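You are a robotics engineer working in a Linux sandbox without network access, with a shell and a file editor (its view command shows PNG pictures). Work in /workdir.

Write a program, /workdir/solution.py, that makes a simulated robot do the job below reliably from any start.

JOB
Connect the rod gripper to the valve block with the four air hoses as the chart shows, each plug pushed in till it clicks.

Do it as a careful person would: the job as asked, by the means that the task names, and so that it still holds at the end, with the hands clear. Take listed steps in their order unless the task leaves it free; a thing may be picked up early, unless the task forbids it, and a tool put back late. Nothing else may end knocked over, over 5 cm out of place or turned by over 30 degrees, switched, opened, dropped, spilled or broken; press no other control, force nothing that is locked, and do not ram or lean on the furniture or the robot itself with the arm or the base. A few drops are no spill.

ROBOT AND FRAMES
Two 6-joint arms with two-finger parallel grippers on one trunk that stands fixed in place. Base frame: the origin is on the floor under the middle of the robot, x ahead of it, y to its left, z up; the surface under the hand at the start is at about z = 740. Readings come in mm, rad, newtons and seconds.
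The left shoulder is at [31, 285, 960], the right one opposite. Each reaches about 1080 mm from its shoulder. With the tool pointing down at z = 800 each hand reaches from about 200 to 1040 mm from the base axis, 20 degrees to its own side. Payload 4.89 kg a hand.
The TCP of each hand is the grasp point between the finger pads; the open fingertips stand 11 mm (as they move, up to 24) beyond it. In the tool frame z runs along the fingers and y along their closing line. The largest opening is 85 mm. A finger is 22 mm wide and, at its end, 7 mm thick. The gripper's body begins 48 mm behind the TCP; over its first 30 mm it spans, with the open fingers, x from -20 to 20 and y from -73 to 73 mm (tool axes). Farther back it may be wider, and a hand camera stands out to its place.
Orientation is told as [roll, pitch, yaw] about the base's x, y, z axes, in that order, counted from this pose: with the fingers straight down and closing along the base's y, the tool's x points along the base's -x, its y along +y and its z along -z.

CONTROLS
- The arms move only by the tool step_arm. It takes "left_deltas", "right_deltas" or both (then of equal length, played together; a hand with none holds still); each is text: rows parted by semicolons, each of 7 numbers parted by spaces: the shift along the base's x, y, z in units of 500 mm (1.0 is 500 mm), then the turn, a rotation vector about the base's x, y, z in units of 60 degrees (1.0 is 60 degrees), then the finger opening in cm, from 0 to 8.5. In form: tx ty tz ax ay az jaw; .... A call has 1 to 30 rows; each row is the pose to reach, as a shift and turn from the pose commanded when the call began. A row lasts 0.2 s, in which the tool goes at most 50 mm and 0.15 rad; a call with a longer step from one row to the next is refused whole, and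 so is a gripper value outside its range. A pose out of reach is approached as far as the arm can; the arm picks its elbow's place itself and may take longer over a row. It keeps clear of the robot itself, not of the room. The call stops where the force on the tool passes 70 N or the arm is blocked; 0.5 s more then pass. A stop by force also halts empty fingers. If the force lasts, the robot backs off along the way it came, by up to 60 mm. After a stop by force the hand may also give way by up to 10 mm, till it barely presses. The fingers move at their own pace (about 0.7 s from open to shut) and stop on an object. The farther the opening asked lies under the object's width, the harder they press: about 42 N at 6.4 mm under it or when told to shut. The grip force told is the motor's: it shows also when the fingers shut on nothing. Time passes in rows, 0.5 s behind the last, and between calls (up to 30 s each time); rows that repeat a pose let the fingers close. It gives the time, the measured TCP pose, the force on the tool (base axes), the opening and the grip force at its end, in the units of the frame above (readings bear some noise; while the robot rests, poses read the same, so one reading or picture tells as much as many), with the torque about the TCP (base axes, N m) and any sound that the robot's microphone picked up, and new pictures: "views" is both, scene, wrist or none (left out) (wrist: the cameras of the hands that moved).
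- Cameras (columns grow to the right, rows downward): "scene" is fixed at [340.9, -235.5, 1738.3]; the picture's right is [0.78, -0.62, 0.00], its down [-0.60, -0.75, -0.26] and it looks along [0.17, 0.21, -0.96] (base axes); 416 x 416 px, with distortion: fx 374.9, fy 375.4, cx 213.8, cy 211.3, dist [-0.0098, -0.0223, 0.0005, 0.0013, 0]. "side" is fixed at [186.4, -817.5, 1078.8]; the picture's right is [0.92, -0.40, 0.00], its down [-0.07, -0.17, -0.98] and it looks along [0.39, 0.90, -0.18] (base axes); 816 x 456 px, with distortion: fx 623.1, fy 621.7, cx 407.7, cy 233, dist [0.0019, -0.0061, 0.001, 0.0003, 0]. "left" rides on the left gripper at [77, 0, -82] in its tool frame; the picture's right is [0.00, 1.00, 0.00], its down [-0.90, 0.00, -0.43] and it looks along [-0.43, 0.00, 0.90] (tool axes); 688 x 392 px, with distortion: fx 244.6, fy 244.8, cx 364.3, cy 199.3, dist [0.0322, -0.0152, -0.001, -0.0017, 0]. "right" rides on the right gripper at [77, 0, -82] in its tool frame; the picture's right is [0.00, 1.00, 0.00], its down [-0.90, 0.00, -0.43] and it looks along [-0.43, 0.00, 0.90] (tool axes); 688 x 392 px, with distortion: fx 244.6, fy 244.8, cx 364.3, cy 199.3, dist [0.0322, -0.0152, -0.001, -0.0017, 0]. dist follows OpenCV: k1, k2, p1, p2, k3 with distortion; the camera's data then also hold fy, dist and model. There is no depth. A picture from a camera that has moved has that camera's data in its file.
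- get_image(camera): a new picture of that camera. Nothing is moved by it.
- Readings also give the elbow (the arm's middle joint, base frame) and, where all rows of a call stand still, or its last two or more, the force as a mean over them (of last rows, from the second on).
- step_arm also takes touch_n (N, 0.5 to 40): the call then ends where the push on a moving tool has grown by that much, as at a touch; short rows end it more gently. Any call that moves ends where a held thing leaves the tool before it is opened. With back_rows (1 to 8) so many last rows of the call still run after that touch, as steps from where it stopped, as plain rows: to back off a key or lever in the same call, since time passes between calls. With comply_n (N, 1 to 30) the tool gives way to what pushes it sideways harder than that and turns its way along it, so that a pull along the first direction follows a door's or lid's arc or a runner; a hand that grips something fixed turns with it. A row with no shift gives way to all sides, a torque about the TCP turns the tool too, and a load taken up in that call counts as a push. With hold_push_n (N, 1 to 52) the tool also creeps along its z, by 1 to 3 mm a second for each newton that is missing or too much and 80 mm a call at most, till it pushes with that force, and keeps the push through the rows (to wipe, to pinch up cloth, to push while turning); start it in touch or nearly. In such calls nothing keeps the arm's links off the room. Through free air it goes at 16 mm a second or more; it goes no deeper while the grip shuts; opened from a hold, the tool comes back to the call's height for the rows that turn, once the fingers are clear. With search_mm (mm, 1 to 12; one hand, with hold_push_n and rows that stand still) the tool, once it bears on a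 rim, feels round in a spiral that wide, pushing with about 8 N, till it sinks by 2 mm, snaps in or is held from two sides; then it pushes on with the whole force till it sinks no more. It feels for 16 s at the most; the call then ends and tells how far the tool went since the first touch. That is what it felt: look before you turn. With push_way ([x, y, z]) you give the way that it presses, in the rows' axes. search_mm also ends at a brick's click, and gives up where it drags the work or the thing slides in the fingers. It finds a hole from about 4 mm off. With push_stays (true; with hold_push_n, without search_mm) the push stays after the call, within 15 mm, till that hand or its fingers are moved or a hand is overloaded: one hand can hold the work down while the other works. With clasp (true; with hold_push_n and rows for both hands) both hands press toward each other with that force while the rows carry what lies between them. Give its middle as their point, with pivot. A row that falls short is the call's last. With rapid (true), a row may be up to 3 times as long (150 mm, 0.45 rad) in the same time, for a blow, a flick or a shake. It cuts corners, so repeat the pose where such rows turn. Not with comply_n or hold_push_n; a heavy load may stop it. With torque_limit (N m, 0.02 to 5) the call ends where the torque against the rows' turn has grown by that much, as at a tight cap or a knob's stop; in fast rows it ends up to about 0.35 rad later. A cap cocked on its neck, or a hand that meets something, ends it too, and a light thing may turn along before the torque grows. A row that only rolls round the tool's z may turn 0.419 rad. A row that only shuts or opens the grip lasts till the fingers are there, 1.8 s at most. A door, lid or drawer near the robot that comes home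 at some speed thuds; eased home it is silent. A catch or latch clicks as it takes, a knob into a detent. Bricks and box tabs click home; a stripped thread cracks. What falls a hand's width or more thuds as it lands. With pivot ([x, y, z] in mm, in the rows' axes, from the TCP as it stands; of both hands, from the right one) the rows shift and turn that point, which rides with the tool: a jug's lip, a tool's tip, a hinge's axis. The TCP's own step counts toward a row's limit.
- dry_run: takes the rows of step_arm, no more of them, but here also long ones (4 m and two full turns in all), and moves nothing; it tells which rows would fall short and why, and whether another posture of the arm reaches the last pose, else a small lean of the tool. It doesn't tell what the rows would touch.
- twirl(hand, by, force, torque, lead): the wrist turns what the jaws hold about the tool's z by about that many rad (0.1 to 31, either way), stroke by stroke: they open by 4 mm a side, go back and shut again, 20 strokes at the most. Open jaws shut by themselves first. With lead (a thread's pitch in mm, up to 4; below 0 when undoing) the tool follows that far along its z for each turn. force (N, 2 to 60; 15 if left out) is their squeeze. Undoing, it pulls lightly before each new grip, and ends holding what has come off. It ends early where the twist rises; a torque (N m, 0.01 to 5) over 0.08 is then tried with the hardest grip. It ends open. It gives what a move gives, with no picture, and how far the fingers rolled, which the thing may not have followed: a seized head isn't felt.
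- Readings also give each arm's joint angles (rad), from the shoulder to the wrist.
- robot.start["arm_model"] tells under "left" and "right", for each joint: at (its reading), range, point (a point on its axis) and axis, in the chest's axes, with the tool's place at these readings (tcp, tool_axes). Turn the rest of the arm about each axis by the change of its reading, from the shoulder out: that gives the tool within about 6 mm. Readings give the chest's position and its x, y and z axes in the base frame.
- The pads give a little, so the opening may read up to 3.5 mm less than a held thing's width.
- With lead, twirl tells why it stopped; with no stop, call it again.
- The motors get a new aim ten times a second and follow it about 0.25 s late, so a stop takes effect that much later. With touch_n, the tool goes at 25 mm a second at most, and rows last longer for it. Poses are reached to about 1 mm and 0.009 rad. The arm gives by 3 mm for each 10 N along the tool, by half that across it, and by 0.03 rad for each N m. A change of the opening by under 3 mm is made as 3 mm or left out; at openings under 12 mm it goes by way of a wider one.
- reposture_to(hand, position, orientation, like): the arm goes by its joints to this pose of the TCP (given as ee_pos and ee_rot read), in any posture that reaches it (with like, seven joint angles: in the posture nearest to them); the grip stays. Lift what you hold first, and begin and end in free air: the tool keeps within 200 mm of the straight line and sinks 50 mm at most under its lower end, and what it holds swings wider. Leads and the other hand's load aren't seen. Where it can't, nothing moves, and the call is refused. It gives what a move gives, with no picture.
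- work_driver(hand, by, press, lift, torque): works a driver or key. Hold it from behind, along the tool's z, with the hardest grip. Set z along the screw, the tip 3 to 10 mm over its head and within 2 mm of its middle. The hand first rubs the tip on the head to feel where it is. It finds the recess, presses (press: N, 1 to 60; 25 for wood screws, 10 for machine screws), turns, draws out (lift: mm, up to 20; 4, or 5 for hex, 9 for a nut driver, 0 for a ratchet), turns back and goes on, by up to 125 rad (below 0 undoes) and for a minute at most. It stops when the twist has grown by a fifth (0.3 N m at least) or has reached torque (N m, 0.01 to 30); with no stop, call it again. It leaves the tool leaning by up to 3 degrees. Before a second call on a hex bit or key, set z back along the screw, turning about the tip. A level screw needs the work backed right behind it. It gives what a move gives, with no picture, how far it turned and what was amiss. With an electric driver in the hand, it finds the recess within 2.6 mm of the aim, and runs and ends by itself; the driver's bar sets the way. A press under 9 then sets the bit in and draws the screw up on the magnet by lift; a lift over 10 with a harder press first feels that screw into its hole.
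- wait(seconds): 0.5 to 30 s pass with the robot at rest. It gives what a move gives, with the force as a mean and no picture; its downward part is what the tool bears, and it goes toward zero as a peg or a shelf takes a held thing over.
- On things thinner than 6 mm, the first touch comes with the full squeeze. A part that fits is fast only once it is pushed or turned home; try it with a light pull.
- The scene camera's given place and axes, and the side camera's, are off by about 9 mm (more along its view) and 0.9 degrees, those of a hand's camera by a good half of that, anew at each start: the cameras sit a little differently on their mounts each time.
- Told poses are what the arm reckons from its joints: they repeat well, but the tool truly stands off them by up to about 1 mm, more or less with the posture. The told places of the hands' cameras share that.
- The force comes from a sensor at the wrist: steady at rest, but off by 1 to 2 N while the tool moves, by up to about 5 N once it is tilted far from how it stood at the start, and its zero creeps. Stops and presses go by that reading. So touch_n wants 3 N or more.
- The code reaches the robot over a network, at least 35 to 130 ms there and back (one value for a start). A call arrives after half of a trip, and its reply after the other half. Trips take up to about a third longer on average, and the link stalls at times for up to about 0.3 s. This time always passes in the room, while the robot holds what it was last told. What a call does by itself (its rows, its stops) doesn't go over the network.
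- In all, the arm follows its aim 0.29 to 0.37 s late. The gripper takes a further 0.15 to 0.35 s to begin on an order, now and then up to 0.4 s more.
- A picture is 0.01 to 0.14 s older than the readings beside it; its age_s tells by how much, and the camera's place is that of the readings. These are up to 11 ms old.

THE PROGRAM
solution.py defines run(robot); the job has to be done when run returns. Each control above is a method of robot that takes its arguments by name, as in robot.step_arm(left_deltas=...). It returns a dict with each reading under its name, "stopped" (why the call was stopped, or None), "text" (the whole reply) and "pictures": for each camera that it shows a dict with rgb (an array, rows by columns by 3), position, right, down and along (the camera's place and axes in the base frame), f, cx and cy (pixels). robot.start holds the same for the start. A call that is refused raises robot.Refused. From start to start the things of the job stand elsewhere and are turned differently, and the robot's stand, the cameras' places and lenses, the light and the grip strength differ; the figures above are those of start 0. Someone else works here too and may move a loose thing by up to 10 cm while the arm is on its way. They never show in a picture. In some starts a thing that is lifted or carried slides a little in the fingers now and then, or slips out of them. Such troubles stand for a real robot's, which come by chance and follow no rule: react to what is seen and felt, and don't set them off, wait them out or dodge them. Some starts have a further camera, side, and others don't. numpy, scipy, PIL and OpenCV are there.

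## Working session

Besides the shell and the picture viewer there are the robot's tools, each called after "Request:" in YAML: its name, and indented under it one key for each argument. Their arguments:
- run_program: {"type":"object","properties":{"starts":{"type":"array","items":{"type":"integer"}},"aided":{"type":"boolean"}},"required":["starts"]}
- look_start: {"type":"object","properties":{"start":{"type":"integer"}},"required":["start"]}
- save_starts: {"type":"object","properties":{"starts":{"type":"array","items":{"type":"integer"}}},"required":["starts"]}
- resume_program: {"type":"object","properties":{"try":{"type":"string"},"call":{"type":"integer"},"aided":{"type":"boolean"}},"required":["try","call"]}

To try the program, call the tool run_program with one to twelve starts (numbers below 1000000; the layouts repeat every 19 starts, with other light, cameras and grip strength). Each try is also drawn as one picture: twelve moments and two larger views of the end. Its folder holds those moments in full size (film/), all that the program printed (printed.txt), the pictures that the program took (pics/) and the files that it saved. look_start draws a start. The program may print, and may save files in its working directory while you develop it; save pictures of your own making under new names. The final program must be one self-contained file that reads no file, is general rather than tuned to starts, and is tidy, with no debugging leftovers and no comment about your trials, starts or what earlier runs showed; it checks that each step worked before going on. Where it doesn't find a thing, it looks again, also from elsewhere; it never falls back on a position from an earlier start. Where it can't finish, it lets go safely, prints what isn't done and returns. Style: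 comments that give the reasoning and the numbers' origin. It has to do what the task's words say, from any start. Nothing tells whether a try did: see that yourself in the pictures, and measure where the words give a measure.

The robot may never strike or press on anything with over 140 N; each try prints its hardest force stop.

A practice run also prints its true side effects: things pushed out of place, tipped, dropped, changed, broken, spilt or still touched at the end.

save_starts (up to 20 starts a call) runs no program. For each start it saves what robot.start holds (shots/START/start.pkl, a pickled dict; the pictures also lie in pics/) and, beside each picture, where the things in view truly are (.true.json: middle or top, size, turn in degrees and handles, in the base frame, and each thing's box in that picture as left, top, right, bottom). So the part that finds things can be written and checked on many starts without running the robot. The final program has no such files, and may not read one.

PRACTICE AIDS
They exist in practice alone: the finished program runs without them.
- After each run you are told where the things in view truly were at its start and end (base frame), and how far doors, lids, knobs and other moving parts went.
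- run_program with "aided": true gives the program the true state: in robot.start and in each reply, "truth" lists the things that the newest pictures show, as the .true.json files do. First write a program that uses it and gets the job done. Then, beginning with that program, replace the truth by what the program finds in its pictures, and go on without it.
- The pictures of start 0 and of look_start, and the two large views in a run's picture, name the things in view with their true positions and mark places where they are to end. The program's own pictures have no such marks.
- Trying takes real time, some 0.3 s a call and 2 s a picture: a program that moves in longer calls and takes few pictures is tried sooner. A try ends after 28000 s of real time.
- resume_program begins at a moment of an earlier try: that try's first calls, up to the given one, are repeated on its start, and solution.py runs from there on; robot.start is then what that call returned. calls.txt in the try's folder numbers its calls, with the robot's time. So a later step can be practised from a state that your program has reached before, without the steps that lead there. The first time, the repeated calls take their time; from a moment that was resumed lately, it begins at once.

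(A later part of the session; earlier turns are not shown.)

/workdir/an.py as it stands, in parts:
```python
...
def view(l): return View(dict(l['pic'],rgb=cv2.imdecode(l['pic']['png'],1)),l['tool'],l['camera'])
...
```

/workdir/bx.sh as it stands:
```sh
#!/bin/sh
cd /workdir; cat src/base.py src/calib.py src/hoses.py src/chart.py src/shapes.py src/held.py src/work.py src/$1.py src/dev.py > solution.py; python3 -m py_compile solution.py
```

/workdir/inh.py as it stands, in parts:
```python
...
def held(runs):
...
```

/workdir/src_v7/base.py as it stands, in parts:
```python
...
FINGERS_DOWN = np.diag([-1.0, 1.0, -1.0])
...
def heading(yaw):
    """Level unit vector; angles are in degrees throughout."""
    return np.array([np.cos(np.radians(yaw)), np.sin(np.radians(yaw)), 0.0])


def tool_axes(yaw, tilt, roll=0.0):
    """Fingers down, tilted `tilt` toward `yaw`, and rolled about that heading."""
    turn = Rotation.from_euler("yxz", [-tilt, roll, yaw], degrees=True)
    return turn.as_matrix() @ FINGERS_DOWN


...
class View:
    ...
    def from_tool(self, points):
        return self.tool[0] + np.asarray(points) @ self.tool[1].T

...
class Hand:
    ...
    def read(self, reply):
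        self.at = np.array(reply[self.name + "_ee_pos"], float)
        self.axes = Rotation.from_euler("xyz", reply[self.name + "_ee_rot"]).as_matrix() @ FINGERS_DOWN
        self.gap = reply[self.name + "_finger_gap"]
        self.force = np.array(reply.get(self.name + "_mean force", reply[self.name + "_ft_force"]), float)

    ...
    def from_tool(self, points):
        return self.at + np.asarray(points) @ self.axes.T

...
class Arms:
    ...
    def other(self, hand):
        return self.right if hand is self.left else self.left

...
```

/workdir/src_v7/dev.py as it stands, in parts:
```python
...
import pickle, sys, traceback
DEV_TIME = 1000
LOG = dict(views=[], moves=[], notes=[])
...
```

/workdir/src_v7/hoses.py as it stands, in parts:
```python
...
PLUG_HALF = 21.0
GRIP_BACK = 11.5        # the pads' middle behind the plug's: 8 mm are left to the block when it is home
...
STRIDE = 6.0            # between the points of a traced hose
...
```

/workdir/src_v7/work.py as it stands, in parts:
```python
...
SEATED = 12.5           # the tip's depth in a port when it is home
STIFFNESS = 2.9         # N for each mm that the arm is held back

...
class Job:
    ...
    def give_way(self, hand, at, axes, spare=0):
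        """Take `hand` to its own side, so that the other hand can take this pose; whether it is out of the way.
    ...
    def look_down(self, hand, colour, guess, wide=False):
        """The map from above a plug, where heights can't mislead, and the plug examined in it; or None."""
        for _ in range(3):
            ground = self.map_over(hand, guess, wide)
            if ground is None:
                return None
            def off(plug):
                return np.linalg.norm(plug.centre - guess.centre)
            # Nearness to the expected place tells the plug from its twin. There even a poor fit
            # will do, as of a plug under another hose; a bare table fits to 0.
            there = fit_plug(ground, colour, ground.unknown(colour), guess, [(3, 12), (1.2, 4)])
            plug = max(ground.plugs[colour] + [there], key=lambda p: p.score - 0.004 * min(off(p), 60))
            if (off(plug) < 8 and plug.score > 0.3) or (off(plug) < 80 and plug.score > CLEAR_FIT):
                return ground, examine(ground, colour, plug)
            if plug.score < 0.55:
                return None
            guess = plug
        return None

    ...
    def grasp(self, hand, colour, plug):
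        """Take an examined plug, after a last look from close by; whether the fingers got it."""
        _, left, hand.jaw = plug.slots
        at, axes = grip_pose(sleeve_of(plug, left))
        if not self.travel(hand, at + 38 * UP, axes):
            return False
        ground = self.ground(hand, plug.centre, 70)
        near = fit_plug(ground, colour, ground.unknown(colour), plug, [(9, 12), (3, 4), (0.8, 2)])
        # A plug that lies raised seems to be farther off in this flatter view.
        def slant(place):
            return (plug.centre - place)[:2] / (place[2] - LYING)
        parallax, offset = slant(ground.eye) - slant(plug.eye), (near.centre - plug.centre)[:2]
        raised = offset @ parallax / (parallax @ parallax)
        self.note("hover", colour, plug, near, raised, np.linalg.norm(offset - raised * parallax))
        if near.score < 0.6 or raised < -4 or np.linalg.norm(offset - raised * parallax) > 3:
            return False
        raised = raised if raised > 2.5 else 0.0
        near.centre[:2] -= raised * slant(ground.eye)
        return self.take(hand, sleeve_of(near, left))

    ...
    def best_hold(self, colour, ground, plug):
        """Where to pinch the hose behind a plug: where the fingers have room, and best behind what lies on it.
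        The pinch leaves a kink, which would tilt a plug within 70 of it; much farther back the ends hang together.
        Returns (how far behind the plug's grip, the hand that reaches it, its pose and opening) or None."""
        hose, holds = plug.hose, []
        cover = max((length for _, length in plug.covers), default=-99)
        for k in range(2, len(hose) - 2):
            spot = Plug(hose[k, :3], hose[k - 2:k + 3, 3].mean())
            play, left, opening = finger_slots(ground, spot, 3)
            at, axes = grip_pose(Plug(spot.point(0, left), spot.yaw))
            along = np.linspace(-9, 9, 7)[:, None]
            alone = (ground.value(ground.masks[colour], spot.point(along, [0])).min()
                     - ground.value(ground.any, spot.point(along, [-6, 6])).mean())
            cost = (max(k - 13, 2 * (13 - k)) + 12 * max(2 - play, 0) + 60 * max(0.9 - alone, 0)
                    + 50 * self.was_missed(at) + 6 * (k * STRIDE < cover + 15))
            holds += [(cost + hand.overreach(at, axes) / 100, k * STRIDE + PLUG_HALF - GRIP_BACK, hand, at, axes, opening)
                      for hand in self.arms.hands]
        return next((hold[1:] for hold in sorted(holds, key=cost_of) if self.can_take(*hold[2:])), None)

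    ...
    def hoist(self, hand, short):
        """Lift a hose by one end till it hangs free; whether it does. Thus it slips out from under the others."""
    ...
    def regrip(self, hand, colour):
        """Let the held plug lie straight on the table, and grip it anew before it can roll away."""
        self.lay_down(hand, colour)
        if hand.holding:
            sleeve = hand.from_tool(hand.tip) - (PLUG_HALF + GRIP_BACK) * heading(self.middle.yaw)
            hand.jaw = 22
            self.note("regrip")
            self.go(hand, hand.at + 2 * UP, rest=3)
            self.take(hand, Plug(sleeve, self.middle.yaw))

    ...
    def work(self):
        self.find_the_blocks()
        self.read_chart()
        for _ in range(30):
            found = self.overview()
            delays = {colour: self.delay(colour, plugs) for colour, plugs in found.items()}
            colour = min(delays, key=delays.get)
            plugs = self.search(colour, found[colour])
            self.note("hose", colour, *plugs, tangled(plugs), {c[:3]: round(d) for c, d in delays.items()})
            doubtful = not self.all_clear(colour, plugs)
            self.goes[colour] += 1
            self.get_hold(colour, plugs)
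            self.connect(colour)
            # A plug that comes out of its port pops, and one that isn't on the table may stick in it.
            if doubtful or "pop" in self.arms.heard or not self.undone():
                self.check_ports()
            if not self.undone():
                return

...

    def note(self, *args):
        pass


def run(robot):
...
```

```bash
cd /workdir && python3 - <<'EOF'
s=open('src/work.py').read()
def rep(a,b):
    global s
    assert s.count(a)==1,(s.count(a),a); s=s.replace(a,b)
rep("p.score - 0.004 * min(off(p), 60)","p.score - 0.009 * min(off(p), 42)")
rep("6 * (k * STRIDE < cover + 15)","12 * (k * STRIDE < cover + 15)")
rep('''            sleeve = hand.from_tool(hand.tip) - (PLUG_HALF + GRIP_BACK) * heading(self.middle.yaw)
''','''            # The hose was pushed back on the way here, and slides the freed plug 4 forward.
            sleeve = hand.from_tool(hand.tip) + (4 - PLUG_HALF - GRIP_BACK) * heading(self.middle.yaw)
''')
rep("if near.score < 0.6 or raised < -4 or np.linalg","if near.score < 0.6 or not -4 < raised < 14 or np.linalg")
rep("        # A plug that lies raised seems to be farther off in this flatter view.\n","        # A plug that lies raised seems to be farther off in this flatter view. By more than\n        # its own width it would end up too high between the fingers.\n")
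rep("for _ in range(30):","for _ in range(ROUNDS):")
rep("STIFFNESS = 2.9 ","ROUNDS = 20             # goes at a hose before giving up; four do if nothing is in the way\nSTIFFNESS = 2.9 ")
open('src/work.py','w').write(s)
EOF
cat > build.sh <<'EOF'
#!/bin/sh
cd /workdir; cat src/base.py src/calib.py src/hoses.py src/chart.py src/shapes.py src/held.py src/work.py > solution.py
if [ "$1" = dev ]; then cat src/dev.py >> solution.py
else python3 - <<'PY'
import re
s=open('solution.py').read()
s=s.replace("\n    def note(self, *args):\n        pass\n","")
s=re.sub(r"(?m)^ *self\.note\(.*\n","",s)
open('solution.py','w').write(s)
PY
fi
python3 -m py_compile solution.py
EOF
./build.sh && wc solution.py && grep -n "note" solution.py; cat src/calib.py src/chart.py; sed -n '/def check_ports/,/def shut/p' solution.py; awk 'length>125{print FILENAME": "FNR": "length}' solution.py
```

```text
 1476 10182 79255 solution.py


# ------------------------------------------------- the hand cameras' true poses
def pad_outline(gap):
    """Points on the outline of the open finger pads (tool frame), and points just
    outside of them. Pads are 22 wide and end 11 beyond the TCP; their corners are round."""
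    on, off = [], []
    for side in (-1, 1):
        y = side * gap / 2
        for x in np.linspace(-5, 6, 6):             # the tip's edge
            on.append((x, y, 11)), off.append((x, y, 12))
        for z in np.linspace(-20, 4, 9):            # the edge away from the camera
            on.append((-11, y, z)), off.append((-12, y, z))
        for out in (0, 1, 2, 3):                    # across the round corner near the camera
            on.append((10, y + side * out, 9.1)), off.append((10, y + side * out, 10.1))
    return np.array(on, float), np.array(off, float)


def pad_normals(view, on, off):
    """Pixels of the outline's points and the outline's outward normals there."""
    pixels = view.project(view.from_tool(on))
    along = np.cross(off - on, np.where(on[:, :1] == 10, [1, 0, 0], [0, 1, 0]))
    tangent = view.project(view.from_tool(on + along)) - pixels
    normal = tangent[:, ::-1] * [1, -1] / np.linalg.norm(tangent, axis=1, keepdims=True)
    outward = np.sum(normal * (view.project(view.from_tool(off)) - pixels), 1, keepdims=True)
    return pixels, normal * np.sign(outward)


def silhouette(views):
    """The fingers stay dark from picture to picture while their background changes."""
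    return np.minimum(np.max([v.rgb.mean(2) for v in views], 0), 0.9)


def roughly_mounted(camera, views, gap):
    """The camera shifted (by up to 20 mm) till the pads' outline fits its pictures."""
    view, image = views[-1], silhouette(views)
    view.mount(camera)
    on, off = pad_outline(gap)
    normal = pad_normals(view, on, off)[1]
    shift = np.zeros(3)
    for half, cell, reach in ((20, 1.25, 2.5), (1.5, 0.25, 1.2)):
        shifts = shift + np.array(list(itertools.product(np.arange(-half, half + 0.01, cell), repeat=3)))
        pixels = view.project(view.from_tool(on - shifts[:, None]))
        step = pick(image, pixels + reach * normal, 0) - pick(image, pixels - reach * normal, 1)
        shift = shifts[step.mean(1).argmax()]
    return camera[0] + shift, camera[1]


def pad_edges(views, gap):
    """The pads' outline as seen: (tool-frame points, pixels, normals)."""
    on, off = pad_outline(gap)
    pixels, normal = pad_normals(views[-1], on, off)
    offsets = np.arange(-5, 5.01, 0.25)
    profile = pick(silhouette(views), pixels[:, None] + offsets[:, None] * normal[:, None], 0)
    slope = ndimage.gaussian_filter1d(profile, 3, axis=1, order=1, mode="nearest")
    best = slope[:, 1:-1].argmax(1) + 1
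    found = np.array([offsets[k] + 0.25 * peak(row[k - 1:k + 2]) for row, k in zip(slope, best)])
    return on, pixels + found[:, None] * normal, normal


def calibrate(camera, views, block, gap):
    """The camera's pose on the tool and the block's pose, from views of the block.

    The ports, seen from several places, fix how the camera is turned; the pads'
    outline fixes where it sits. Returns (camera, block), or None if too few ports showed."""
    def unpack(x):
        return (camera[0] + x[:3], camera[1] @ Rotation.from_rotvec(x[3:6], degrees=True).as_matrix()), \
            Block(x[6:9], x[9])

    def misfit(x):
        mounted, moved = unpack(x)
        for view in views:
            view.mount(mounted)
        ports = np.concatenate([view.project(moved.port(k)) - pixel for view, k, pixel in seen])
        pads = np.sum((views[-1].project(views[-1].from_tool(on)) - edge) * normal, 1)
        # Spreads: 0.3 px for what is seen, 0.6 degrees for the mount (job sheet).
        return np.concatenate([ports / 0.3, pads / 0.3, x[3:6] / 0.6])

    x = np.concatenate([np.zeros(6), block.centre, [block.yaw]])
    for view in views:
        view.mount(camera)
    for reach in (12, 3):
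        seen = [(view, k, port_pixel(view, unpack(x)[1], k, reach)) for view in views for k in range(4)]
        seen = [entry for entry in seen if entry[2] is not None]
        if len(seen) < 8 or len({k for _, k, _ in seen}) < 4:
            return None
        on, edge, normal = pad_edges(views, gap)
        x = optimize.least_squares(misfit, x, loss="soft_l1").x
        error = np.median(abs(misfit(x))) * 0.3
    return unpack(x) if error < 0.6 else None


# ------------------------------------------------------------------- the chart
def glyph(patch, cell):
    """The mark in the middle of a grey patch, stretched to a fixed box so that
    narrow and wide type compare alike; zero mean and unit length. None if there is none."""
    paper, ink = np.percentile(patch, 75), np.percentile(patch, 2)
    dark = (paper - patch) / max(paper - ink, 0.1)
    count, labels, stats, middles = cv2.connectedComponentsWithStats((dark > 0.5).astype(np.uint8))
    # Rings and edges around the mark run off the patch; specks are under 10 square mm.
    inside = [k for k in range(1, count) if stats[k, :2].min() > 0 and stats[k, 4] * cell ** 2 > 10
              and (stats[k, :2] + stats[k, 2:4] < patch.shape[::-1]).all()]
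    if not inside:
        return None
    x, y, width, height = stats[max(inside, key=lambda k: stats[k, 4]), :4]
    mark = cv2.resize(dark[y:y + height, x:x + width].clip(0, 1), (12, 16), interpolation=cv2.INTER_AREA)
    mark = cv2.GaussianBlur(mark, (0, 0), 0.7).ravel()
    return (mark - mark.mean()) / max(np.linalg.norm(mark - mark.mean()), 1e-6)


def port_labels(views, block):
    """The marks over a block's ports (18 to 32 mm above them), averaged over the views; or None."""
    cell = 0.25
    left, up = np.meshgrid(np.arange(13, -13, -cell), np.arange(36, 13, -cell))
    labels = []
    for index in range(4):
        patches = [view.sample(view.rgb, block.port(index) - block.centre + block.point(0, left, up)) for view in views]
        marks = [glyph(patch.mean(2), cell) for patch in patches if not np.isnan(patch).any()]
        marks = [mark for mark in marks if mark is not None]
        if not marks:
            return None
        labels.append(np.median(marks, axis=0))
    return np.array(labels)


def chart_marks(view, middle):
    """The marks at the left and right end of each colour's bar, as an array by end and colour; or None.
    The chart stands about 185 behind the ports and leans back by 30 degrees; laying the
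    picture out on that plane only has to make the bars roughly level."""
    def sheet(across, down):
        return middle.point(185 - 0.5 * down, -across, 170 - 0.87 * down)
    across, down = np.meshgrid(np.arange(-350.0, 350), np.arange(-150.0, 130))
    rgb = np.nan_to_num(view.sample(view.rgb, sheet(across, down)), nan=1)
    masks = colour_masks(rgb, cv2.morphologyEx(rgb.mean(2), cv2.MORPH_CLOSE, np.ones((31, 31))))
    marks = []
    for colour in COLOURS:
        # Bars are about 230 by 11; opening takes off the lettering and the rings.
        mask = cv2.morphologyEx((masks[colour] > 0.5).astype(np.uint8), cv2.MORPH_OPEN, np.ones((5, 15)))
        count, labels, stats, _ = cv2.connectedComponentsWithStats(mask)
        bars = [k for k in range(1, count) if 170 < stats[k, 2] < 300 and stats[k, 4] < 20 * stats[k, 2]]
        if len(bars) != 1:
            return None
        xs, ys = across[labels == bars[0]], down[labels == bars[0]]
        line = np.polyfit(xs, ys, 1)
        cell = 0.5
        u, v = np.meshgrid(*[np.arange(-21, 21, cell)] * 2)
        for x in (xs.min() - 22, xs.max() + 22):     # the rings are 44 across
            patch = view.sample(view.rgb, sheet(x + u, np.polyval(line, x + u) + v))
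            marks.append(None if np.isnan(patch).any() else glyph(patch.mean(2), cell))
    if any(mark is None for mark in marks):
        return None
    return np.reshape(marks, (len(COLOURS), 2, -1)).swapaxes(0, 1)


def match_marks(marks, labels):
    """For each colour the port on the left and on the right block whose label its bar shows; None if in doubt."""
    orders = np.array(list(itertools.permutations(range(4))))
    def fits(column, block):
        return (marks[column] @ labels[block].T)[range(4), orders].sum(1)
    sums = max(([fits(0, 0), fits(1, 1)], [fits(1, 0), fits(0, 1)]), key=lambda two: np.max(two, 1).sum())
    margins = -np.diff(np.sort(sums)[:, ::-1][:, :2])
    # A clear reading leads the next best order by 0.3 and more.
    if margins.min() < 0.15:
        return None
    return dict(zip(COLOURS, orders[np.argmax(sums, 1)].T.tolist()))
    def check_ports(self):
        """Look down on the ports. A plug that has clicked counts only while it stands home;
        one that sticks in its port without being home is put in anew."""
        arms = self.arms
        arms.heard = ""
        for hand in arms.hands:
            self.rise(hand, HIGH)
            hand.jaw = 24
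        arms.move({hand: camera_over(hand, block.point(-20, 0, 0), block.yaw, -12)
                   for hand, block in self.blocks.items()}, rest=2)
        stuck = []
        for hand, block in self.blocks.items():
            ground = Map(arms.look(hand), self.middle.point(*TABLE_TOP.T), [], block.centre, 110, block.centre[2])
            for colour in COLOURS:
                home = Plug(self.port(colour, hand).point(SEATED - PLUG_HALF, 0, 0), block.yaw)
                plug = fit_plug(ground, colour, ground.unknown(colour), home, [(9, 6), (3, 6), (1, 3)])
                inward, left, _ = block.local(plug.centre) - block.local(home.centre)
                if plug.score < 0.4 or inward < -3.5:
                    self.seated.discard((colour, hand))
                if (colour, hand) not in self.seated and plug.score > 0.6 and abs(left) < 3:
                    stuck.append((colour, hand, SEATED + inward))
        for colour, hand, depth in stuck:
            if self.unplug(hand, colour, depth):
                self.plug_in(hand, colour)

    # ----------------------------------------------------------------- handling
    def shut(self, hand, at, axes, width):
solution.py: 1170: 128
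solution.py: 1212: 130
solution.py: 1221: 129
```

```bash
cd /workdir && grep -h " port " runs/01[78]_start*/notes.txt runs/02[23]_start*/notes.txt | awk '$6=="True"{print $7,$8,$9}' | sort -n | head -8 | tr '\n' ';'; echo; grep -h " port " runs/01[78]_start*/notes.txt runs/02[23]_start*/notes.txt | awk '$6=="True"{print $8}' | sort -n | sed -n '1,4p;$p' | tr '\n' ' '; echo; grep -h " port " runs/01[78]_start*/notes.txt runs/02[23]_start*/notes.txt | awk '$6=="False"{print $7,$8,$9}' | sort -n | tail -5 | tr '\n' ';'; echo; sed -n '1170p;1212p;1221p' solution.py
```

```text
0.53 -0.28 0.50;0.62 -1.65 -0.45;0.67 -0.02 -0.51;0.70 -0.27 -0.13;0.78 3.65 0.94;0.85 -0.05 0.17;0.85 0.68 0.31;0.86 0.01 0.20;
-1.65 -1.65 -1.46 -1.29 3.65 
0.07 9.03 0.06;0.07 9.37 -0.22;0.07 9.89 1.37;0.11 9.69 -1.27;0.14 10.40 0.07;
        return np.max([np.minimum(inward + 75, 310 - abs(left)), inward - 40, -270 - inward, abs(left) - 530, 0 * left], axis=0)
        above = [np.clip(x, 545, 620), hand.side * max(hand.side * y, -220), top], tool_axes(self.middle.yaw, 35 if short else 70)
        if not (self.give_way(self.arms.other(hand), inmost - [0, hand.side * 70, 0], FINGERS_DOWN) and self.hoist(hand, short)):
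```

```bash
cd /workdir && python3 - <<'EOF'
s=open('src/work.py').read()
def rep(a,b):
    global s
    assert s.count(a)==1,(s.count(a),a); s=s.replace(a,b)
rep("                if plug.score < 0.4 or inward < -3.5:","                # An empty port fits to 0.15 at most, a plug under another hose still to 0.5.\n                if plug.score < 0.3 or inward < -3.5:")
rep("        return np.max([np.minimum(inward + 75, 310 - abs(left)), inward - 40, -270 - inward, abs(left) - 530, 0 * left], axis=0)\n",
"        blocks = np.minimum(inward + 75, 310 - abs(left))\n        return np.max([blocks, inward - 40, -270 - inward, abs(left) - 530], axis=0).clip(0)\n")
rep("        above = [np.clip(x, 545, 620), hand.side * max(hand.side * y, -220), top], tool_axes(self.middle.yaw, 35 if short else 70)\n",
"        above = ([np.clip(x, 545, 620), hand.side * max(hand.side * y, -220), top],\n                 tool_axes(self.middle.yaw, 35 if short else 70))\n")
rep("        if not (self.give_way(self.arms.other(hand), inmost - [0, hand.side * 70, 0], FINGERS_DOWN) and self.hoist(hand, short)):\n",
"        swing = inmost - [0, hand.side * 70, 0]\n        if not (self.give_way(self.arms.other(hand), swing, FINGERS_DOWN) and self.hoist(hand, short)):\n")
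open('src/work.py','w').write(s)
EOF
sed -i 's/^DEV_TIME = 1000/DEV_TIME = 1200/' src/dev.py; ./build.sh dev; python3 -c "
print([(n,n%19) for n in (98,100,101,107,108,110,112,95,99,104,109,111)])"
```

```text
[(98, 3), (100, 5), (101, 6), (107, 12), (108, 13), (110, 15), (112, 17), (95, 0), (99, 4), (104, 9), (109, 14), (111, 16)]
```

Request:
run_program:
  starts: [95,98,99,100,101,104,107,108,109,110,111,112]
  aided: true

```text
start 95: the program ran to its end; ended at 539 s after 299 calls; force stops 0; side effects: none; picture: runs/024_start95/film.png
truly, at the start (base frame, mm): blue air hose middle [420.0, -87.0, 745.0]; blue hose plug middle [552.0, -45.0, 747.0], turned -82.0 degrees; blue hose plug middle [553.0, -92.0, 747.0], turned -81.0 degrees; yellow air hose middle [499.0, 233.0, 743.0]; yellow hose plug middle [634.0, 217.0, 747.0], turned -106.0 degrees; yellow hose plug middle [623.0, 176.0, 747.0], turned -106.0 degrees; red air hose middle [435.0, 65.0, 743.0]; red hose plug middle [569.0, 40.0, 747.0], turned -109.0 degrees; red hose plug middle [555.0, 0.0, 747.0], turned -109.0 degrees; black air hose middle [455.0, -151.0, 745.0]; black hose plug middle [582.0, -194.0, 747.0], turned -117.0 degrees; black hose plug middle [573.0, -210.0, 747.0], turned -109.0 degrees; hose chart middle [896.0, -37.0, 928.0], turned -87.0 degrees
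truly, at the end (base frame, mm): blue air hose middle [544.0, -29.0, 770.0]; blue hose plug middle [657.0, 118.0, 786.0], turned -89.0 degrees; blue hose plug middle [657.0, -181.0, 786.0], turned -91.0 degrees; yellow air hose middle [528.0, -14.0, 763.0]; yellow hose plug middle [657.0, 80.0, 786.0], turned -89.0 degrees; yellow hose plug middle [657.0, -105.0, 786.0], turned -91.0 degrees; red air hose middle [538.0, -88.0, 764.0]; red hose plug middle [657.0, 43.0, 786.0], turned -89.0 degrees; red hose plug middle [657.0, -219.0, 786.0], turned -91.0 degrees; black air hose middle [526.0, -65.0, 769.0]; black hose plug middle [657.0, 5.0, 786.0], turned -90.0 degrees; black hose plug middle [657.0, -143.0, 786.0], turned -90.0 degrees
All four hoses are connected.

start 98: the program ran to its end; ended at 424 s after 272 calls; force stops 0; side effects: none; picture: runs/024_start98/film.png
truly, at the start (base frame, mm): blue air hose middle [333.0, 21.0, 743.0]; blue hose plug middle [453.0, 61.0, 747.0], turned -85.0 degrees; blue hose plug middle [471.0, 44.0, 747.0], turned -75.0 degrees; yellow air hose middle [341.0, 288.0, 743.0]; yellow hose plug middle [476.0, 298.0, 747.0], turned -95.0 degrees; yellow hose plug middle [473.0, 256.0, 747.0], turned -95.0 degrees; red air hose middle [344.0, 174.0, 745.0]; red hose plug middle [474.0, 174.0, 748.0], turned 96.0 degrees; red hose plug middle [449.0, 100.0, 747.0], turned 51.0 degrees; black air hose middle [315.0, -103.0, 743.0]; black hose plug middle [434.0, -38.0, 747.0], turned -70.0 degrees; black hose plug middle [448.0, -78.0, 747.0], turned -70.0 degrees; hose chart middle [846.0, 98.0, 928.0], turned -91.0 degrees
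truly, at the end (base frame, mm): blue air hose middle [494.0, 122.0, 773.0]; blue hose plug middle [607.0, 269.0, 786.0], turned -90.0 degrees; blue hose plug middle [607.0, -31.0, 786.0], turned -91.0 degrees; yellow air hose middle [478.0, 137.0, 766.0]; yellow hose plug middle [607.0, 231.0, 786.0], turned -89.0 degrees; yellow hose plug middle [607.0, 45.0, 786.0], turned -90.0 degrees; red air hose middle [489.0, 62.0, 767.0]; red hose plug middle [607.0, -69.0, 786.0], turned 89.0 degrees; red hose plug middle [607.0, 193.0, 786.0], turned 91.0 degrees; black air hose middle [477.0, 78.0, 765.0]; black hose plug middle [607.0, 155.0, 786.0], turned -89.0 degrees; black hose plug middle [607.0, 7.0, 786.0], turned -90.0 degrees
All four hoses are connected.

start 99: the program ran to its end; ended at 469 s after 294 calls; force stops 0; side effects: none; picture: runs/024_start99/film.png
truly, at the start (base frame, mm): blue air hose middle [413.0, -36.0, 748.0]; blue hose plug middle [552.0, -32.0, 747.0], turned -96.0 degrees; blue hose plug middle [537.0, -92.0, 747.0], turned -105.0 degrees; yellow air hose middle [392.0, 222.0, 743.0]; yellow hose plug middle [523.0, 186.0, 747.0], turned -114.0 degrees; yellow hose plug middle [505.0, 148.0, 747.0], turned -114.0 degrees; red air hose middle [404.0, -9.0, 743.0]; red hose plug middle [519.0, 63.0, 747.0], turned -65.0 degrees; red hose plug middle [522.0, 48.0, 747.0], turned -54.0 degrees; black air hose middle [476.0, -203.0, 743.0]; black hose plug middle [605.0, -242.0, 747.0], turned -115.0 degrees; black hose plug middle [587.0, -280.0, 747.0], turned -115.0 degrees; hose chart middle [825.0, -82.0, 928.0], turned -93.0 degrees
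truly, at the end (base frame, mm): blue air hose middle [498.0, 7.0, 769.0]; blue hose plug middle [607.0, 168.0, 786.0], turned -87.0 degrees; blue hose plug middle [607.0, -131.0, 786.0], turned -91.0 degrees; yellow air hose middle [478.0, 37.0, 764.0]; yellow hose plug middle [607.0, 130.0, 786.0], turned -89.0 degrees; yellow hose plug middle [607.0, -55.0, 786.0], turned -91.0 degrees; red air hose middle [488.0, -30.0, 768.0]; red hose plug middle [607.0, 93.0, 786.0], turned -89.0 degrees; red hose plug middle [607.0, -169.0, 786.0], turned -90.0 degrees; black air hose middle [476.0, -18.0, 771.0]; black hose plug middle [607.0, 55.0, 786.0], turned -90.0 degrees; black hose plug middle [607.0, -93.0, 786.0], turned -90.0 degrees; hose chart middle [825.0, -82.0, 928.0], turned -93.0 degrees
All four hoses are connected.

start 100: the program ran to its end; ended at 447 s after 272 calls; force stops 0; side effects: none; picture: runs/024_start100/film.png
truly, at the start (base frame, mm): blue air hose middle [364.0, -127.0, 745.0]; blue hose plug middle [482.0, -53.0, 747.0], turned -66.0 degrees; blue hose plug middle [490.0, -95.0, 747.0], turned -66.0 degrees; yellow air hose middle [391.0, 166.0, 743.0]; yellow hose plug middle [527.0, 172.0, 747.0], turned -96.0 degrees; yellow hose plug middle [522.0, 130.0, 747.0], turned -96.0 degrees; red air hose middle [406.0, 18.0, 743.0]; red hose plug middle [533.0, 68.0, 747.0], turned -77.0 degrees; red hose plug middle [542.0, 27.0, 747.0], turned -77.0 degrees; black air hose middle [390.0, -206.0, 745.0]; black hose plug middle [520.0, -198.0, 747.0], turned -95.0 degrees; black hose plug middle [526.0, -232.0, 747.0], turned -94.0 degrees; hose chart middle [829.0, -58.0, 928.0], turned -88.0 degrees
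truly, at the end (base frame, mm): blue air hose middle [494.0, 18.0, 773.0]; blue hose plug middle [607.0, 169.0, 786.0], turned -89.0 degrees; blue hose plug middle [607.0, -131.0, 786.0], turned -90.0 degrees; yellow air hose middle [479.0, 39.0, 764.0]; yellow hose plug middle [607.0, 131.0, 786.0], turned -90.0 degrees; yellow hose plug middle [607.0, -55.0, 786.0], turned -91.0 degrees; red air hose middle [488.0, -39.0, 764.0]; red hose plug middle [607.0, 93.0, 786.0], turned -89.0 degrees; red hose plug middle [607.0, -169.0, 786.0], turned -91.0 degrees; black air hose middle [477.0, -17.0, 765.0]; black hose plug middle [607.0, 55.0, 786.0], turned -90.0 degrees; black hose plug middle [607.0, -93.0, 786.0], turned -90.0 degrees; hose chart middle [829.0, -58.0, 928.0], turned -88.0 degrees
All four hoses are connected.

start 101: the program ran to its end; ended at 428 s after 254 calls; force stops 0; side effects: none; picture: runs/024_start101/film.png
truly, at the start (base frame, mm): blue air hose middle [377.0, 35.0, 743.0]; blue hose plug middle [495.0, 101.0, 747.0], turned -70.0 degrees; blue hose plug middle [509.0, 62.0, 747.0], turned -70.0 degrees; yellow air hose middle [416.0, 338.0, 743.0]; yellow hose plug middle [540.0, 393.0, 747.0], turned -75.0 degrees; yellow hose plug middle [551.0, 352.0, 747.0], turned -75.0 degrees; red air hose middle [382.0, 194.0, 743.0]; red hose plug middle [517.0, 189.0, 747.0], turned -101.0 degrees; red hose plug middle [509.0, 147.0, 747.0], turned -101.0 degrees; black air hose middle [286.0, -147.0, 743.0]; black hose plug middle [404.0, -81.0, 747.0], turned -70.0 degrees; black hose plug middle [419.0, -121.0, 747.0], turned -70.0 degrees; hose chart middle [807.0, 158.0, 928.0], turned -89.0 degrees
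truly, at the end (base frame, mm): blue air hose middle [445.0, 120.0, 764.0]; blue hose plug middle [557.0, 268.0, 786.0], turned -89.0 degrees; blue hose plug middle [557.0, -31.0, 786.0], turned -92.0 degrees; yellow air hose middle [428.0, 139.0, 768.0]; yellow hose plug middle [557.0, 231.0, 786.0], turned -90.0 degrees; yellow hose plug middle [557.0, 45.0, 786.0], turned -91.0 degrees; red air hose middle [438.0, 61.0, 764.0]; red hose plug middle [557.0, 193.0, 786.0], turned -90.0 degrees; red hose plug middle [557.0, -69.0, 786.0], turned -90.0 degrees; black air hose middle [427.0, 83.0, 765.0]; black hose plug middle [557.0, 155.0, 786.0], turned -90.0 degrees; black hose plug middle [557.0, 7.0, 786.0], turned -91.0 degrees
All four hoses are connected.

start 104: the program ran to its end; ended at 470 s after 281 calls; force stops 0; side effects: none; picture: runs/024_start104/film.png
truly, at the start (base frame, mm): blue air hose middle [370.0, -47.0, 743.0]; blue hose plug middle [501.0, -89.0, 747.0], turned -118.0 degrees; blue hose plug middle [480.0, -120.0, 747.0], turned -111.0 degrees; yellow air hose middle [408.0, 152.0, 743.0]; yellow hose plug middle [543.0, 139.0, 747.0], turned -104.0 degrees; yellow hose plug middle [532.0, 98.0, 747.0], turned -104.0 degrees; red air hose middle [412.0, 15.0, 746.0]; red hose plug middle [546.0, 46.0, 747.0], turned -83.0 degrees; red hose plug middle [545.0, 10.0, 747.0], turned -82.0 degrees; black air hose middle [486.0, -168.0, 743.0]; black hose plug middle [601.0, -96.0, 747.0], turned -67.0 degrees; black hose plug middle [617.0, -135.0, 747.0], turned -67.0 degrees; hose chart middle [871.0, -81.0, 928.0], turned -90.0 degrees
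truly, at the end (base frame, mm): blue air hose middle [545.0, -33.0, 779.0]; blue hose plug middle [657.0, -181.0, 786.0], turned 89.0 degrees; blue hose plug middle [657.0, 119.0, 786.0], turned 91.0 degrees; yellow air hose middle [528.0, -12.0, 765.0]; yellow hose plug middle [657.0, 80.0, 786.0], turned -89.0 degrees; yellow hose plug middle [657.0, -105.0, 786.0], turned -91.0 degrees; red air hose middle [536.0, -88.0, 771.0]; red hose plug middle [657.0, 42.0, 786.0], turned -89.0 degrees; red hose plug middle [657.0, -219.0, 786.0], turned -91.0 degrees; black air hose middle [527.0, -68.0, 764.0]; black hose plug middle [657.0, 5.0, 786.0], turned -89.0 degrees; black hose plug middle [657.0, -143.0, 786.0], turned -91.0 degrees; hose chart middle [871.0, -81.0, 928.0], turned -90.0 degrees
All four hoses are connected.

start 107: the program ran to its end; ended at 390 s after 244 calls; force stops 0; side effects: none; picture: runs/024_start107/film.png
truly, at the start (base frame, mm): blue air hose middle [521.0, -51.0, 743.0]; blue hose plug middle [655.0, -70.0, 747.0], turned -107.0 degrees; blue hose plug middle [642.0, -110.0, 747.0], turned -107.0 degrees; yellow air hose middle [535.0, 239.0, 743.0]; yellow hose plug middle [655.0, 303.0, 747.0], turned -70.0 degrees; yellow hose plug middle [669.0, 264.0, 747.0], turned -70.0 degrees; red air hose middle [524.0, 129.0, 743.0]; red hose plug middle [649.0, 181.0, 747.0], turned -76.0 degrees; red hose plug middle [659.0, 140.0, 747.0], turned -76.0 degrees; black air hose middle [407.0, -248.0, 743.0]; black hose plug middle [517.0, -169.0, 747.0], turned -63.0 degrees; black hose plug middle [536.0, -207.0, 747.0], turned -63.0 degrees
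truly, at the end (base frame, mm): blue air hose middle [595.0, 18.0, 763.0]; blue hose plug middle [707.0, 168.0, 786.0], turned -88.0 degrees; blue hose plug middle [707.0, -131.0, 786.0], turned -91.0 degrees; yellow air hose middle [578.0, 38.0, 767.0]; yellow hose plug middle [707.0, 131.0, 786.0], turned -89.0 degrees; yellow hose plug middle [707.0, -55.0, 786.0], turned -90.0 degrees; red air hose middle [588.0, -38.0, 764.0]; red hose plug middle [707.0, 93.0, 786.0], turned -90.0 degrees; red hose plug middle [707.0, -169.0, 786.0], turned -91.0 degrees; black air hose middle [576.0, -18.0, 765.0]; black hose plug middle [707.0, 55.0, 786.0], turned -90.0 degrees; black hose plug middle [706.0, -93.0, 786.0], turned -90.0 degrees; hose chart middle [928.0, -49.0, 928.0], turned -92.0 degrees
All four hoses are connected.

start 108: the program ran to its end; ended at 424 s after 255 calls; force stops 0; side effects: none; picture: runs/024_start108/film.png
truly, at the start (base frame, mm): blue air hose middle [437.0, -192.0, 743.0]; blue hose plug middle [549.0, -117.0, 747.0], turned -65.0 degrees; blue hose plug middle [567.0, -155.0, 747.0], turned -65.0 degrees; yellow air hose middle [532.0, 67.0, 743.0]; yellow hose plug middle [654.0, 131.0, 747.0], turned -71.0 degrees; yellow hose plug middle [662.0, 91.0, 747.0], turned -70.0 degrees; red air hose middle [522.0, -54.0, 745.0]; red hose plug middle [633.0, 6.0, 747.0], turned 125.0 degrees; red hose plug middle [652.0, -23.0, 749.0], turned 96.0 degrees; black air hose middle [432.0, -301.0, 743.0]; black hose plug middle [553.0, -241.0, 747.0], turned -73.0 degrees; black hose plug middle [566.0, -281.0, 747.0], turned -73.0 degrees
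truly, at the end (base frame, mm): blue air hose middle [595.0, -82.0, 763.0]; blue hose plug middle [707.0, 68.0, 786.0], turned -88.0 degrees; blue hose plug middle [707.0, -231.0, 786.0], turned -91.0 degrees; yellow air hose middle [578.0, -63.0, 768.0]; yellow hose plug middle [707.0, 31.0, 786.0], turned -90.0 degrees; yellow hose plug middle [707.0, -155.0, 786.0], turned -90.0 degrees; red air hose middle [589.0, -139.0, 767.0]; red hose plug middle [707.0, -269.0, 786.0], turned 90.0 degrees; red hose plug middle [707.0, -7.0, 786.0], turned 91.0 degrees; black air hose middle [577.0, -118.0, 765.0]; black hose plug middle [707.0, -45.0, 786.0], turned -90.0 degrees; black hose plug middle [707.0, -193.0, 786.0], turned -90.0 degrees
All four hoses are connected.

start 109: the program ran to its end; ended at 415 s after 259 calls; force stops 0; side effects: none; picture: runs/024_start109/film.png
truly, at the start (base frame, mm): blue air hose middle [280.0, -71.0, 743.0]; blue hose plug middle [400.0, -42.0, 747.0], turned -92.0 degrees; blue hose plug middle [423.0, -72.0, 747.0], turned -84.0 degrees; yellow air hose middle [299.0, 114.0, 743.0]; yellow hose plug middle [426.0, 162.0, 747.0], turned -78.0 degrees; yellow hose plug middle [434.0, 121.0, 747.0], turned -78.0 degrees; red air hose middle [344.0, 6.0, 743.0]; red hose plug middle [477.0, 3.0, 747.0], turned -94.0 degrees; red hose plug middle [474.0, -39.0, 747.0], turned -95.0 degrees; black air hose middle [303.0, -222.0, 743.0]; black hose plug middle [432.0, -181.0, 747.0], turned -81.0 degrees; black hose plug middle [439.0, -222.0, 747.0], turned -81.0 degrees; hose chart middle [788.0, -109.0, 928.0], turned -86.0 degrees
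truly, at the end (base frame, mm): blue air hose middle [446.0, -31.0, 763.0]; blue hose plug middle [557.0, 119.0, 786.0], turned -89.0 degrees; blue hose plug middle [557.0, -181.0, 786.0], turned -91.0 degrees; yellow air hose middle [428.0, -12.0, 767.0]; yellow hose plug middle [557.0, 81.0, 786.0], turned -90.0 degrees; yellow hose plug middle [557.0, -105.0, 786.0], turned -90.0 degrees; red air hose middle [438.0, -84.0, 764.0]; red hose plug middle [557.0, 43.0, 786.0], turned -89.0 degrees; red hose plug middle [557.0, -219.0, 786.0], turned -91.0 degrees; black air hose middle [427.0, -67.0, 765.0]; black hose plug middle [557.0, 5.0, 786.0], turned -90.0 degrees; black hose plug middle [557.0, -143.0, 786.0], turned -90.0 degrees; hose chart middle [788.0, -109.0, 928.0], turned -86.0 degrees
All four hoses are connected.

start 110: the program ran to its end; ended at 456 s after 271 calls; force stops 0; side effects: none; picture: runs/024_start110/film.png
truly, at the start (base frame, mm): blue air hose middle [400.0, -10.0, 746.0]; blue hose plug middle [545.0, -11.0, 749.0], turned -104.0 degrees; blue hose plug middle [503.0, -108.0, 747.0], turned -120.0 degrees; yellow air hose middle [512.0, 352.0, 743.0]; yellow hose plug middle [648.0, 364.0, 747.0], turned -94.0 degrees; yellow hose plug middle [645.0, 322.0, 747.0], turned -94.0 degrees; red air hose middle [431.0, -36.0, 745.0]; red hose plug middle [524.0, 70.0, 747.0], turned -50.0 degrees; red hose plug middle [554.0, 19.0, 747.0], turned -56.0 degrees; black air hose middle [523.0, -222.0, 743.0]; black hose plug middle [655.0, -193.0, 747.0], turned -87.0 degrees; black hose plug middle [658.0, -235.0, 747.0], turned -87.0 degrees; hose chart middle [833.0, 91.0, 928.0], turned -92.0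 degrees
truly, at the end (base frame, mm): blue air hose middle [495.0, 68.0, 766.0]; blue hose plug middle [607.0, 219.0, 786.0], turned -89.0 degrees; blue hose plug middle [607.0, -81.0, 786.0], turned -91.0 degrees; yellow air hose middle [478.0, 90.0, 765.0]; yellow hose plug middle [607.0, 181.0, 786.0], turned -90.0 degrees; yellow hose plug middle [607.0, -5.0, 786.0], turned -90.0 degrees; red air hose middle [488.0, 12.0, 763.0]; red hose plug middle [607.0, 143.0, 786.0], turned -89.0 degrees; red hose plug middle [607.0, -119.0, 786.0], turned -91.0 degrees; black air hose middle [476.0, 32.0, 767.0]; black hose plug middle [607.0, 105.0, 786.0], turned -90.0 degrees; black hose plug middle [607.0, -43.0, 786.0], turned -90.0 degrees; hose chart middle [833.0, 91.0, 928.0], turned -92.0 degrees
All four hoses are connected.

start 111: the program ran to its end; ended at 593 s after 329 calls; force stops 0; side effects: none; picture: runs/024_start111/film.png
truly, at the start (base frame, mm): blue air hose middle [357.0, -19.0, 743.0]; blue hose plug middle [492.0, -18.0, 747.0], turned -99.0 degrees; blue hose plug middle [486.0, -59.0, 747.0], turned -99.0 degrees; yellow air hose middle [441.0, 214.0, 746.0]; yellow hose plug middle [566.0, 259.0, 747.0], turned -79.0 degrees; yellow hose plug middle [574.0, 241.0, 747.0], turned -71.0 degrees; red air hose middle [359.0, 131.0, 745.0]; red hose plug middle [487.0, 123.0, 747.0], turned -107.0 degrees; red hose plug middle [492.0, 91.0, 747.0], turned -96.0 degrees; black air hose middle [382.0, -219.0, 743.0]; black hose plug middle [517.0, -223.0, 747.0], turned -101.0 degrees; black hose plug middle [510.0, -265.0, 747.0], turned -101.0 degrees; hose chart middle [807.0, -10.0, 928.0], turned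 -93.0 degrees
truly, at the end (base frame, mm): blue air hose middle [446.0, 20.0, 762.0]; blue hose plug middle [557.0, 169.0, 786.0], turned -89.0 degrees; blue hose plug middle [557.0, -131.0, 786.0], turned -91.0 degrees; yellow air hose middle [429.0, 41.0, 767.0]; yellow hose plug middle [557.0, 131.0, 785.0], turned -89.0 degrees; yellow hose plug middle [557.0, -55.0, 786.0], turned -90.0 degrees; red air hose middle [437.0, -35.0, 773.0]; red hose plug middle [556.0, 92.0, 786.0], turned -88.0 degrees; red hose plug middle [555.0, -169.0, 786.0], turned -91.0 degrees; black air hose middle [427.0, -18.0, 764.0]; black hose plug middle [557.0, 55.0, 786.0], turned -90.0 degrees; black hose plug middle [557.0, -93.0, 786.0], turned -90.0 degrees
All four hoses are connected.

start 112: the program ran to its end; ended at 418 s after 252 calls; force stops 0; side effects: none; picture: runs/024_start112/film.png
truly, at the start (base frame, mm): blue air hose middle [389.0, -154.0, 745.0]; blue hose plug middle [523.0, -148.0, 747.0], turned 95.0 degrees; blue hose plug middle [510.0, -189.0, 749.0], turned 69.0 degrees; yellow air hose middle [379.0, 201.0, 743.0]; yellow hose plug middle [508.0, 159.0, 747.0], turned -117.0 degrees; yellow hose plug middle [489.0, 121.0, 747.0], turned -117.0 degrees; red air hose middle [419.0, -36.0, 743.0]; red hose plug middle [536.0, 34.0, 747.0], turned -67.0 degrees; red hose plug middle [551.0, -4.0, 747.0], turned -67.0 degrees; black air hose middle [448.0, -349.0, 743.0]; black hose plug middle [568.0, -286.0, 747.0], turned -71.0 degrees; black hose plug middle [582.0, -326.0, 747.0], turned -71.0 degrees; hose chart middle [838.0, -57.0, 928.0], turned -90.0 degrees
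truly, at the end (base frame, mm): blue air hose middle [496.0, -31.0, 768.0]; blue hose plug middle [607.0, -181.0, 786.0], turned 89.0 degrees; blue hose plug middle [607.0, 118.0, 786.0], turned 91.0 degrees; yellow air hose middle [478.0, -12.0, 766.0]; yellow hose plug middle [607.0, 81.0, 786.0], turned -89.0 degrees; yellow hose plug middle [607.0, -105.0, 786.0], turned -91.0 degrees; red air hose middle [488.0, -89.0, 764.0]; red hose plug middle [607.0, 43.0, 786.0], turned -89.0 degrees; red hose plug middle [607.0, -219.0, 786.0], turned -91.0 degrees; black air hose middle [476.0, -66.0, 768.0]; black hose plug middle [607.0, 5.0, 786.0], turned -90.0 degrees; black hose plug middle [607.0, -143.0, 786.0], turned -91.0 degrees
All four hoses are connected.
```

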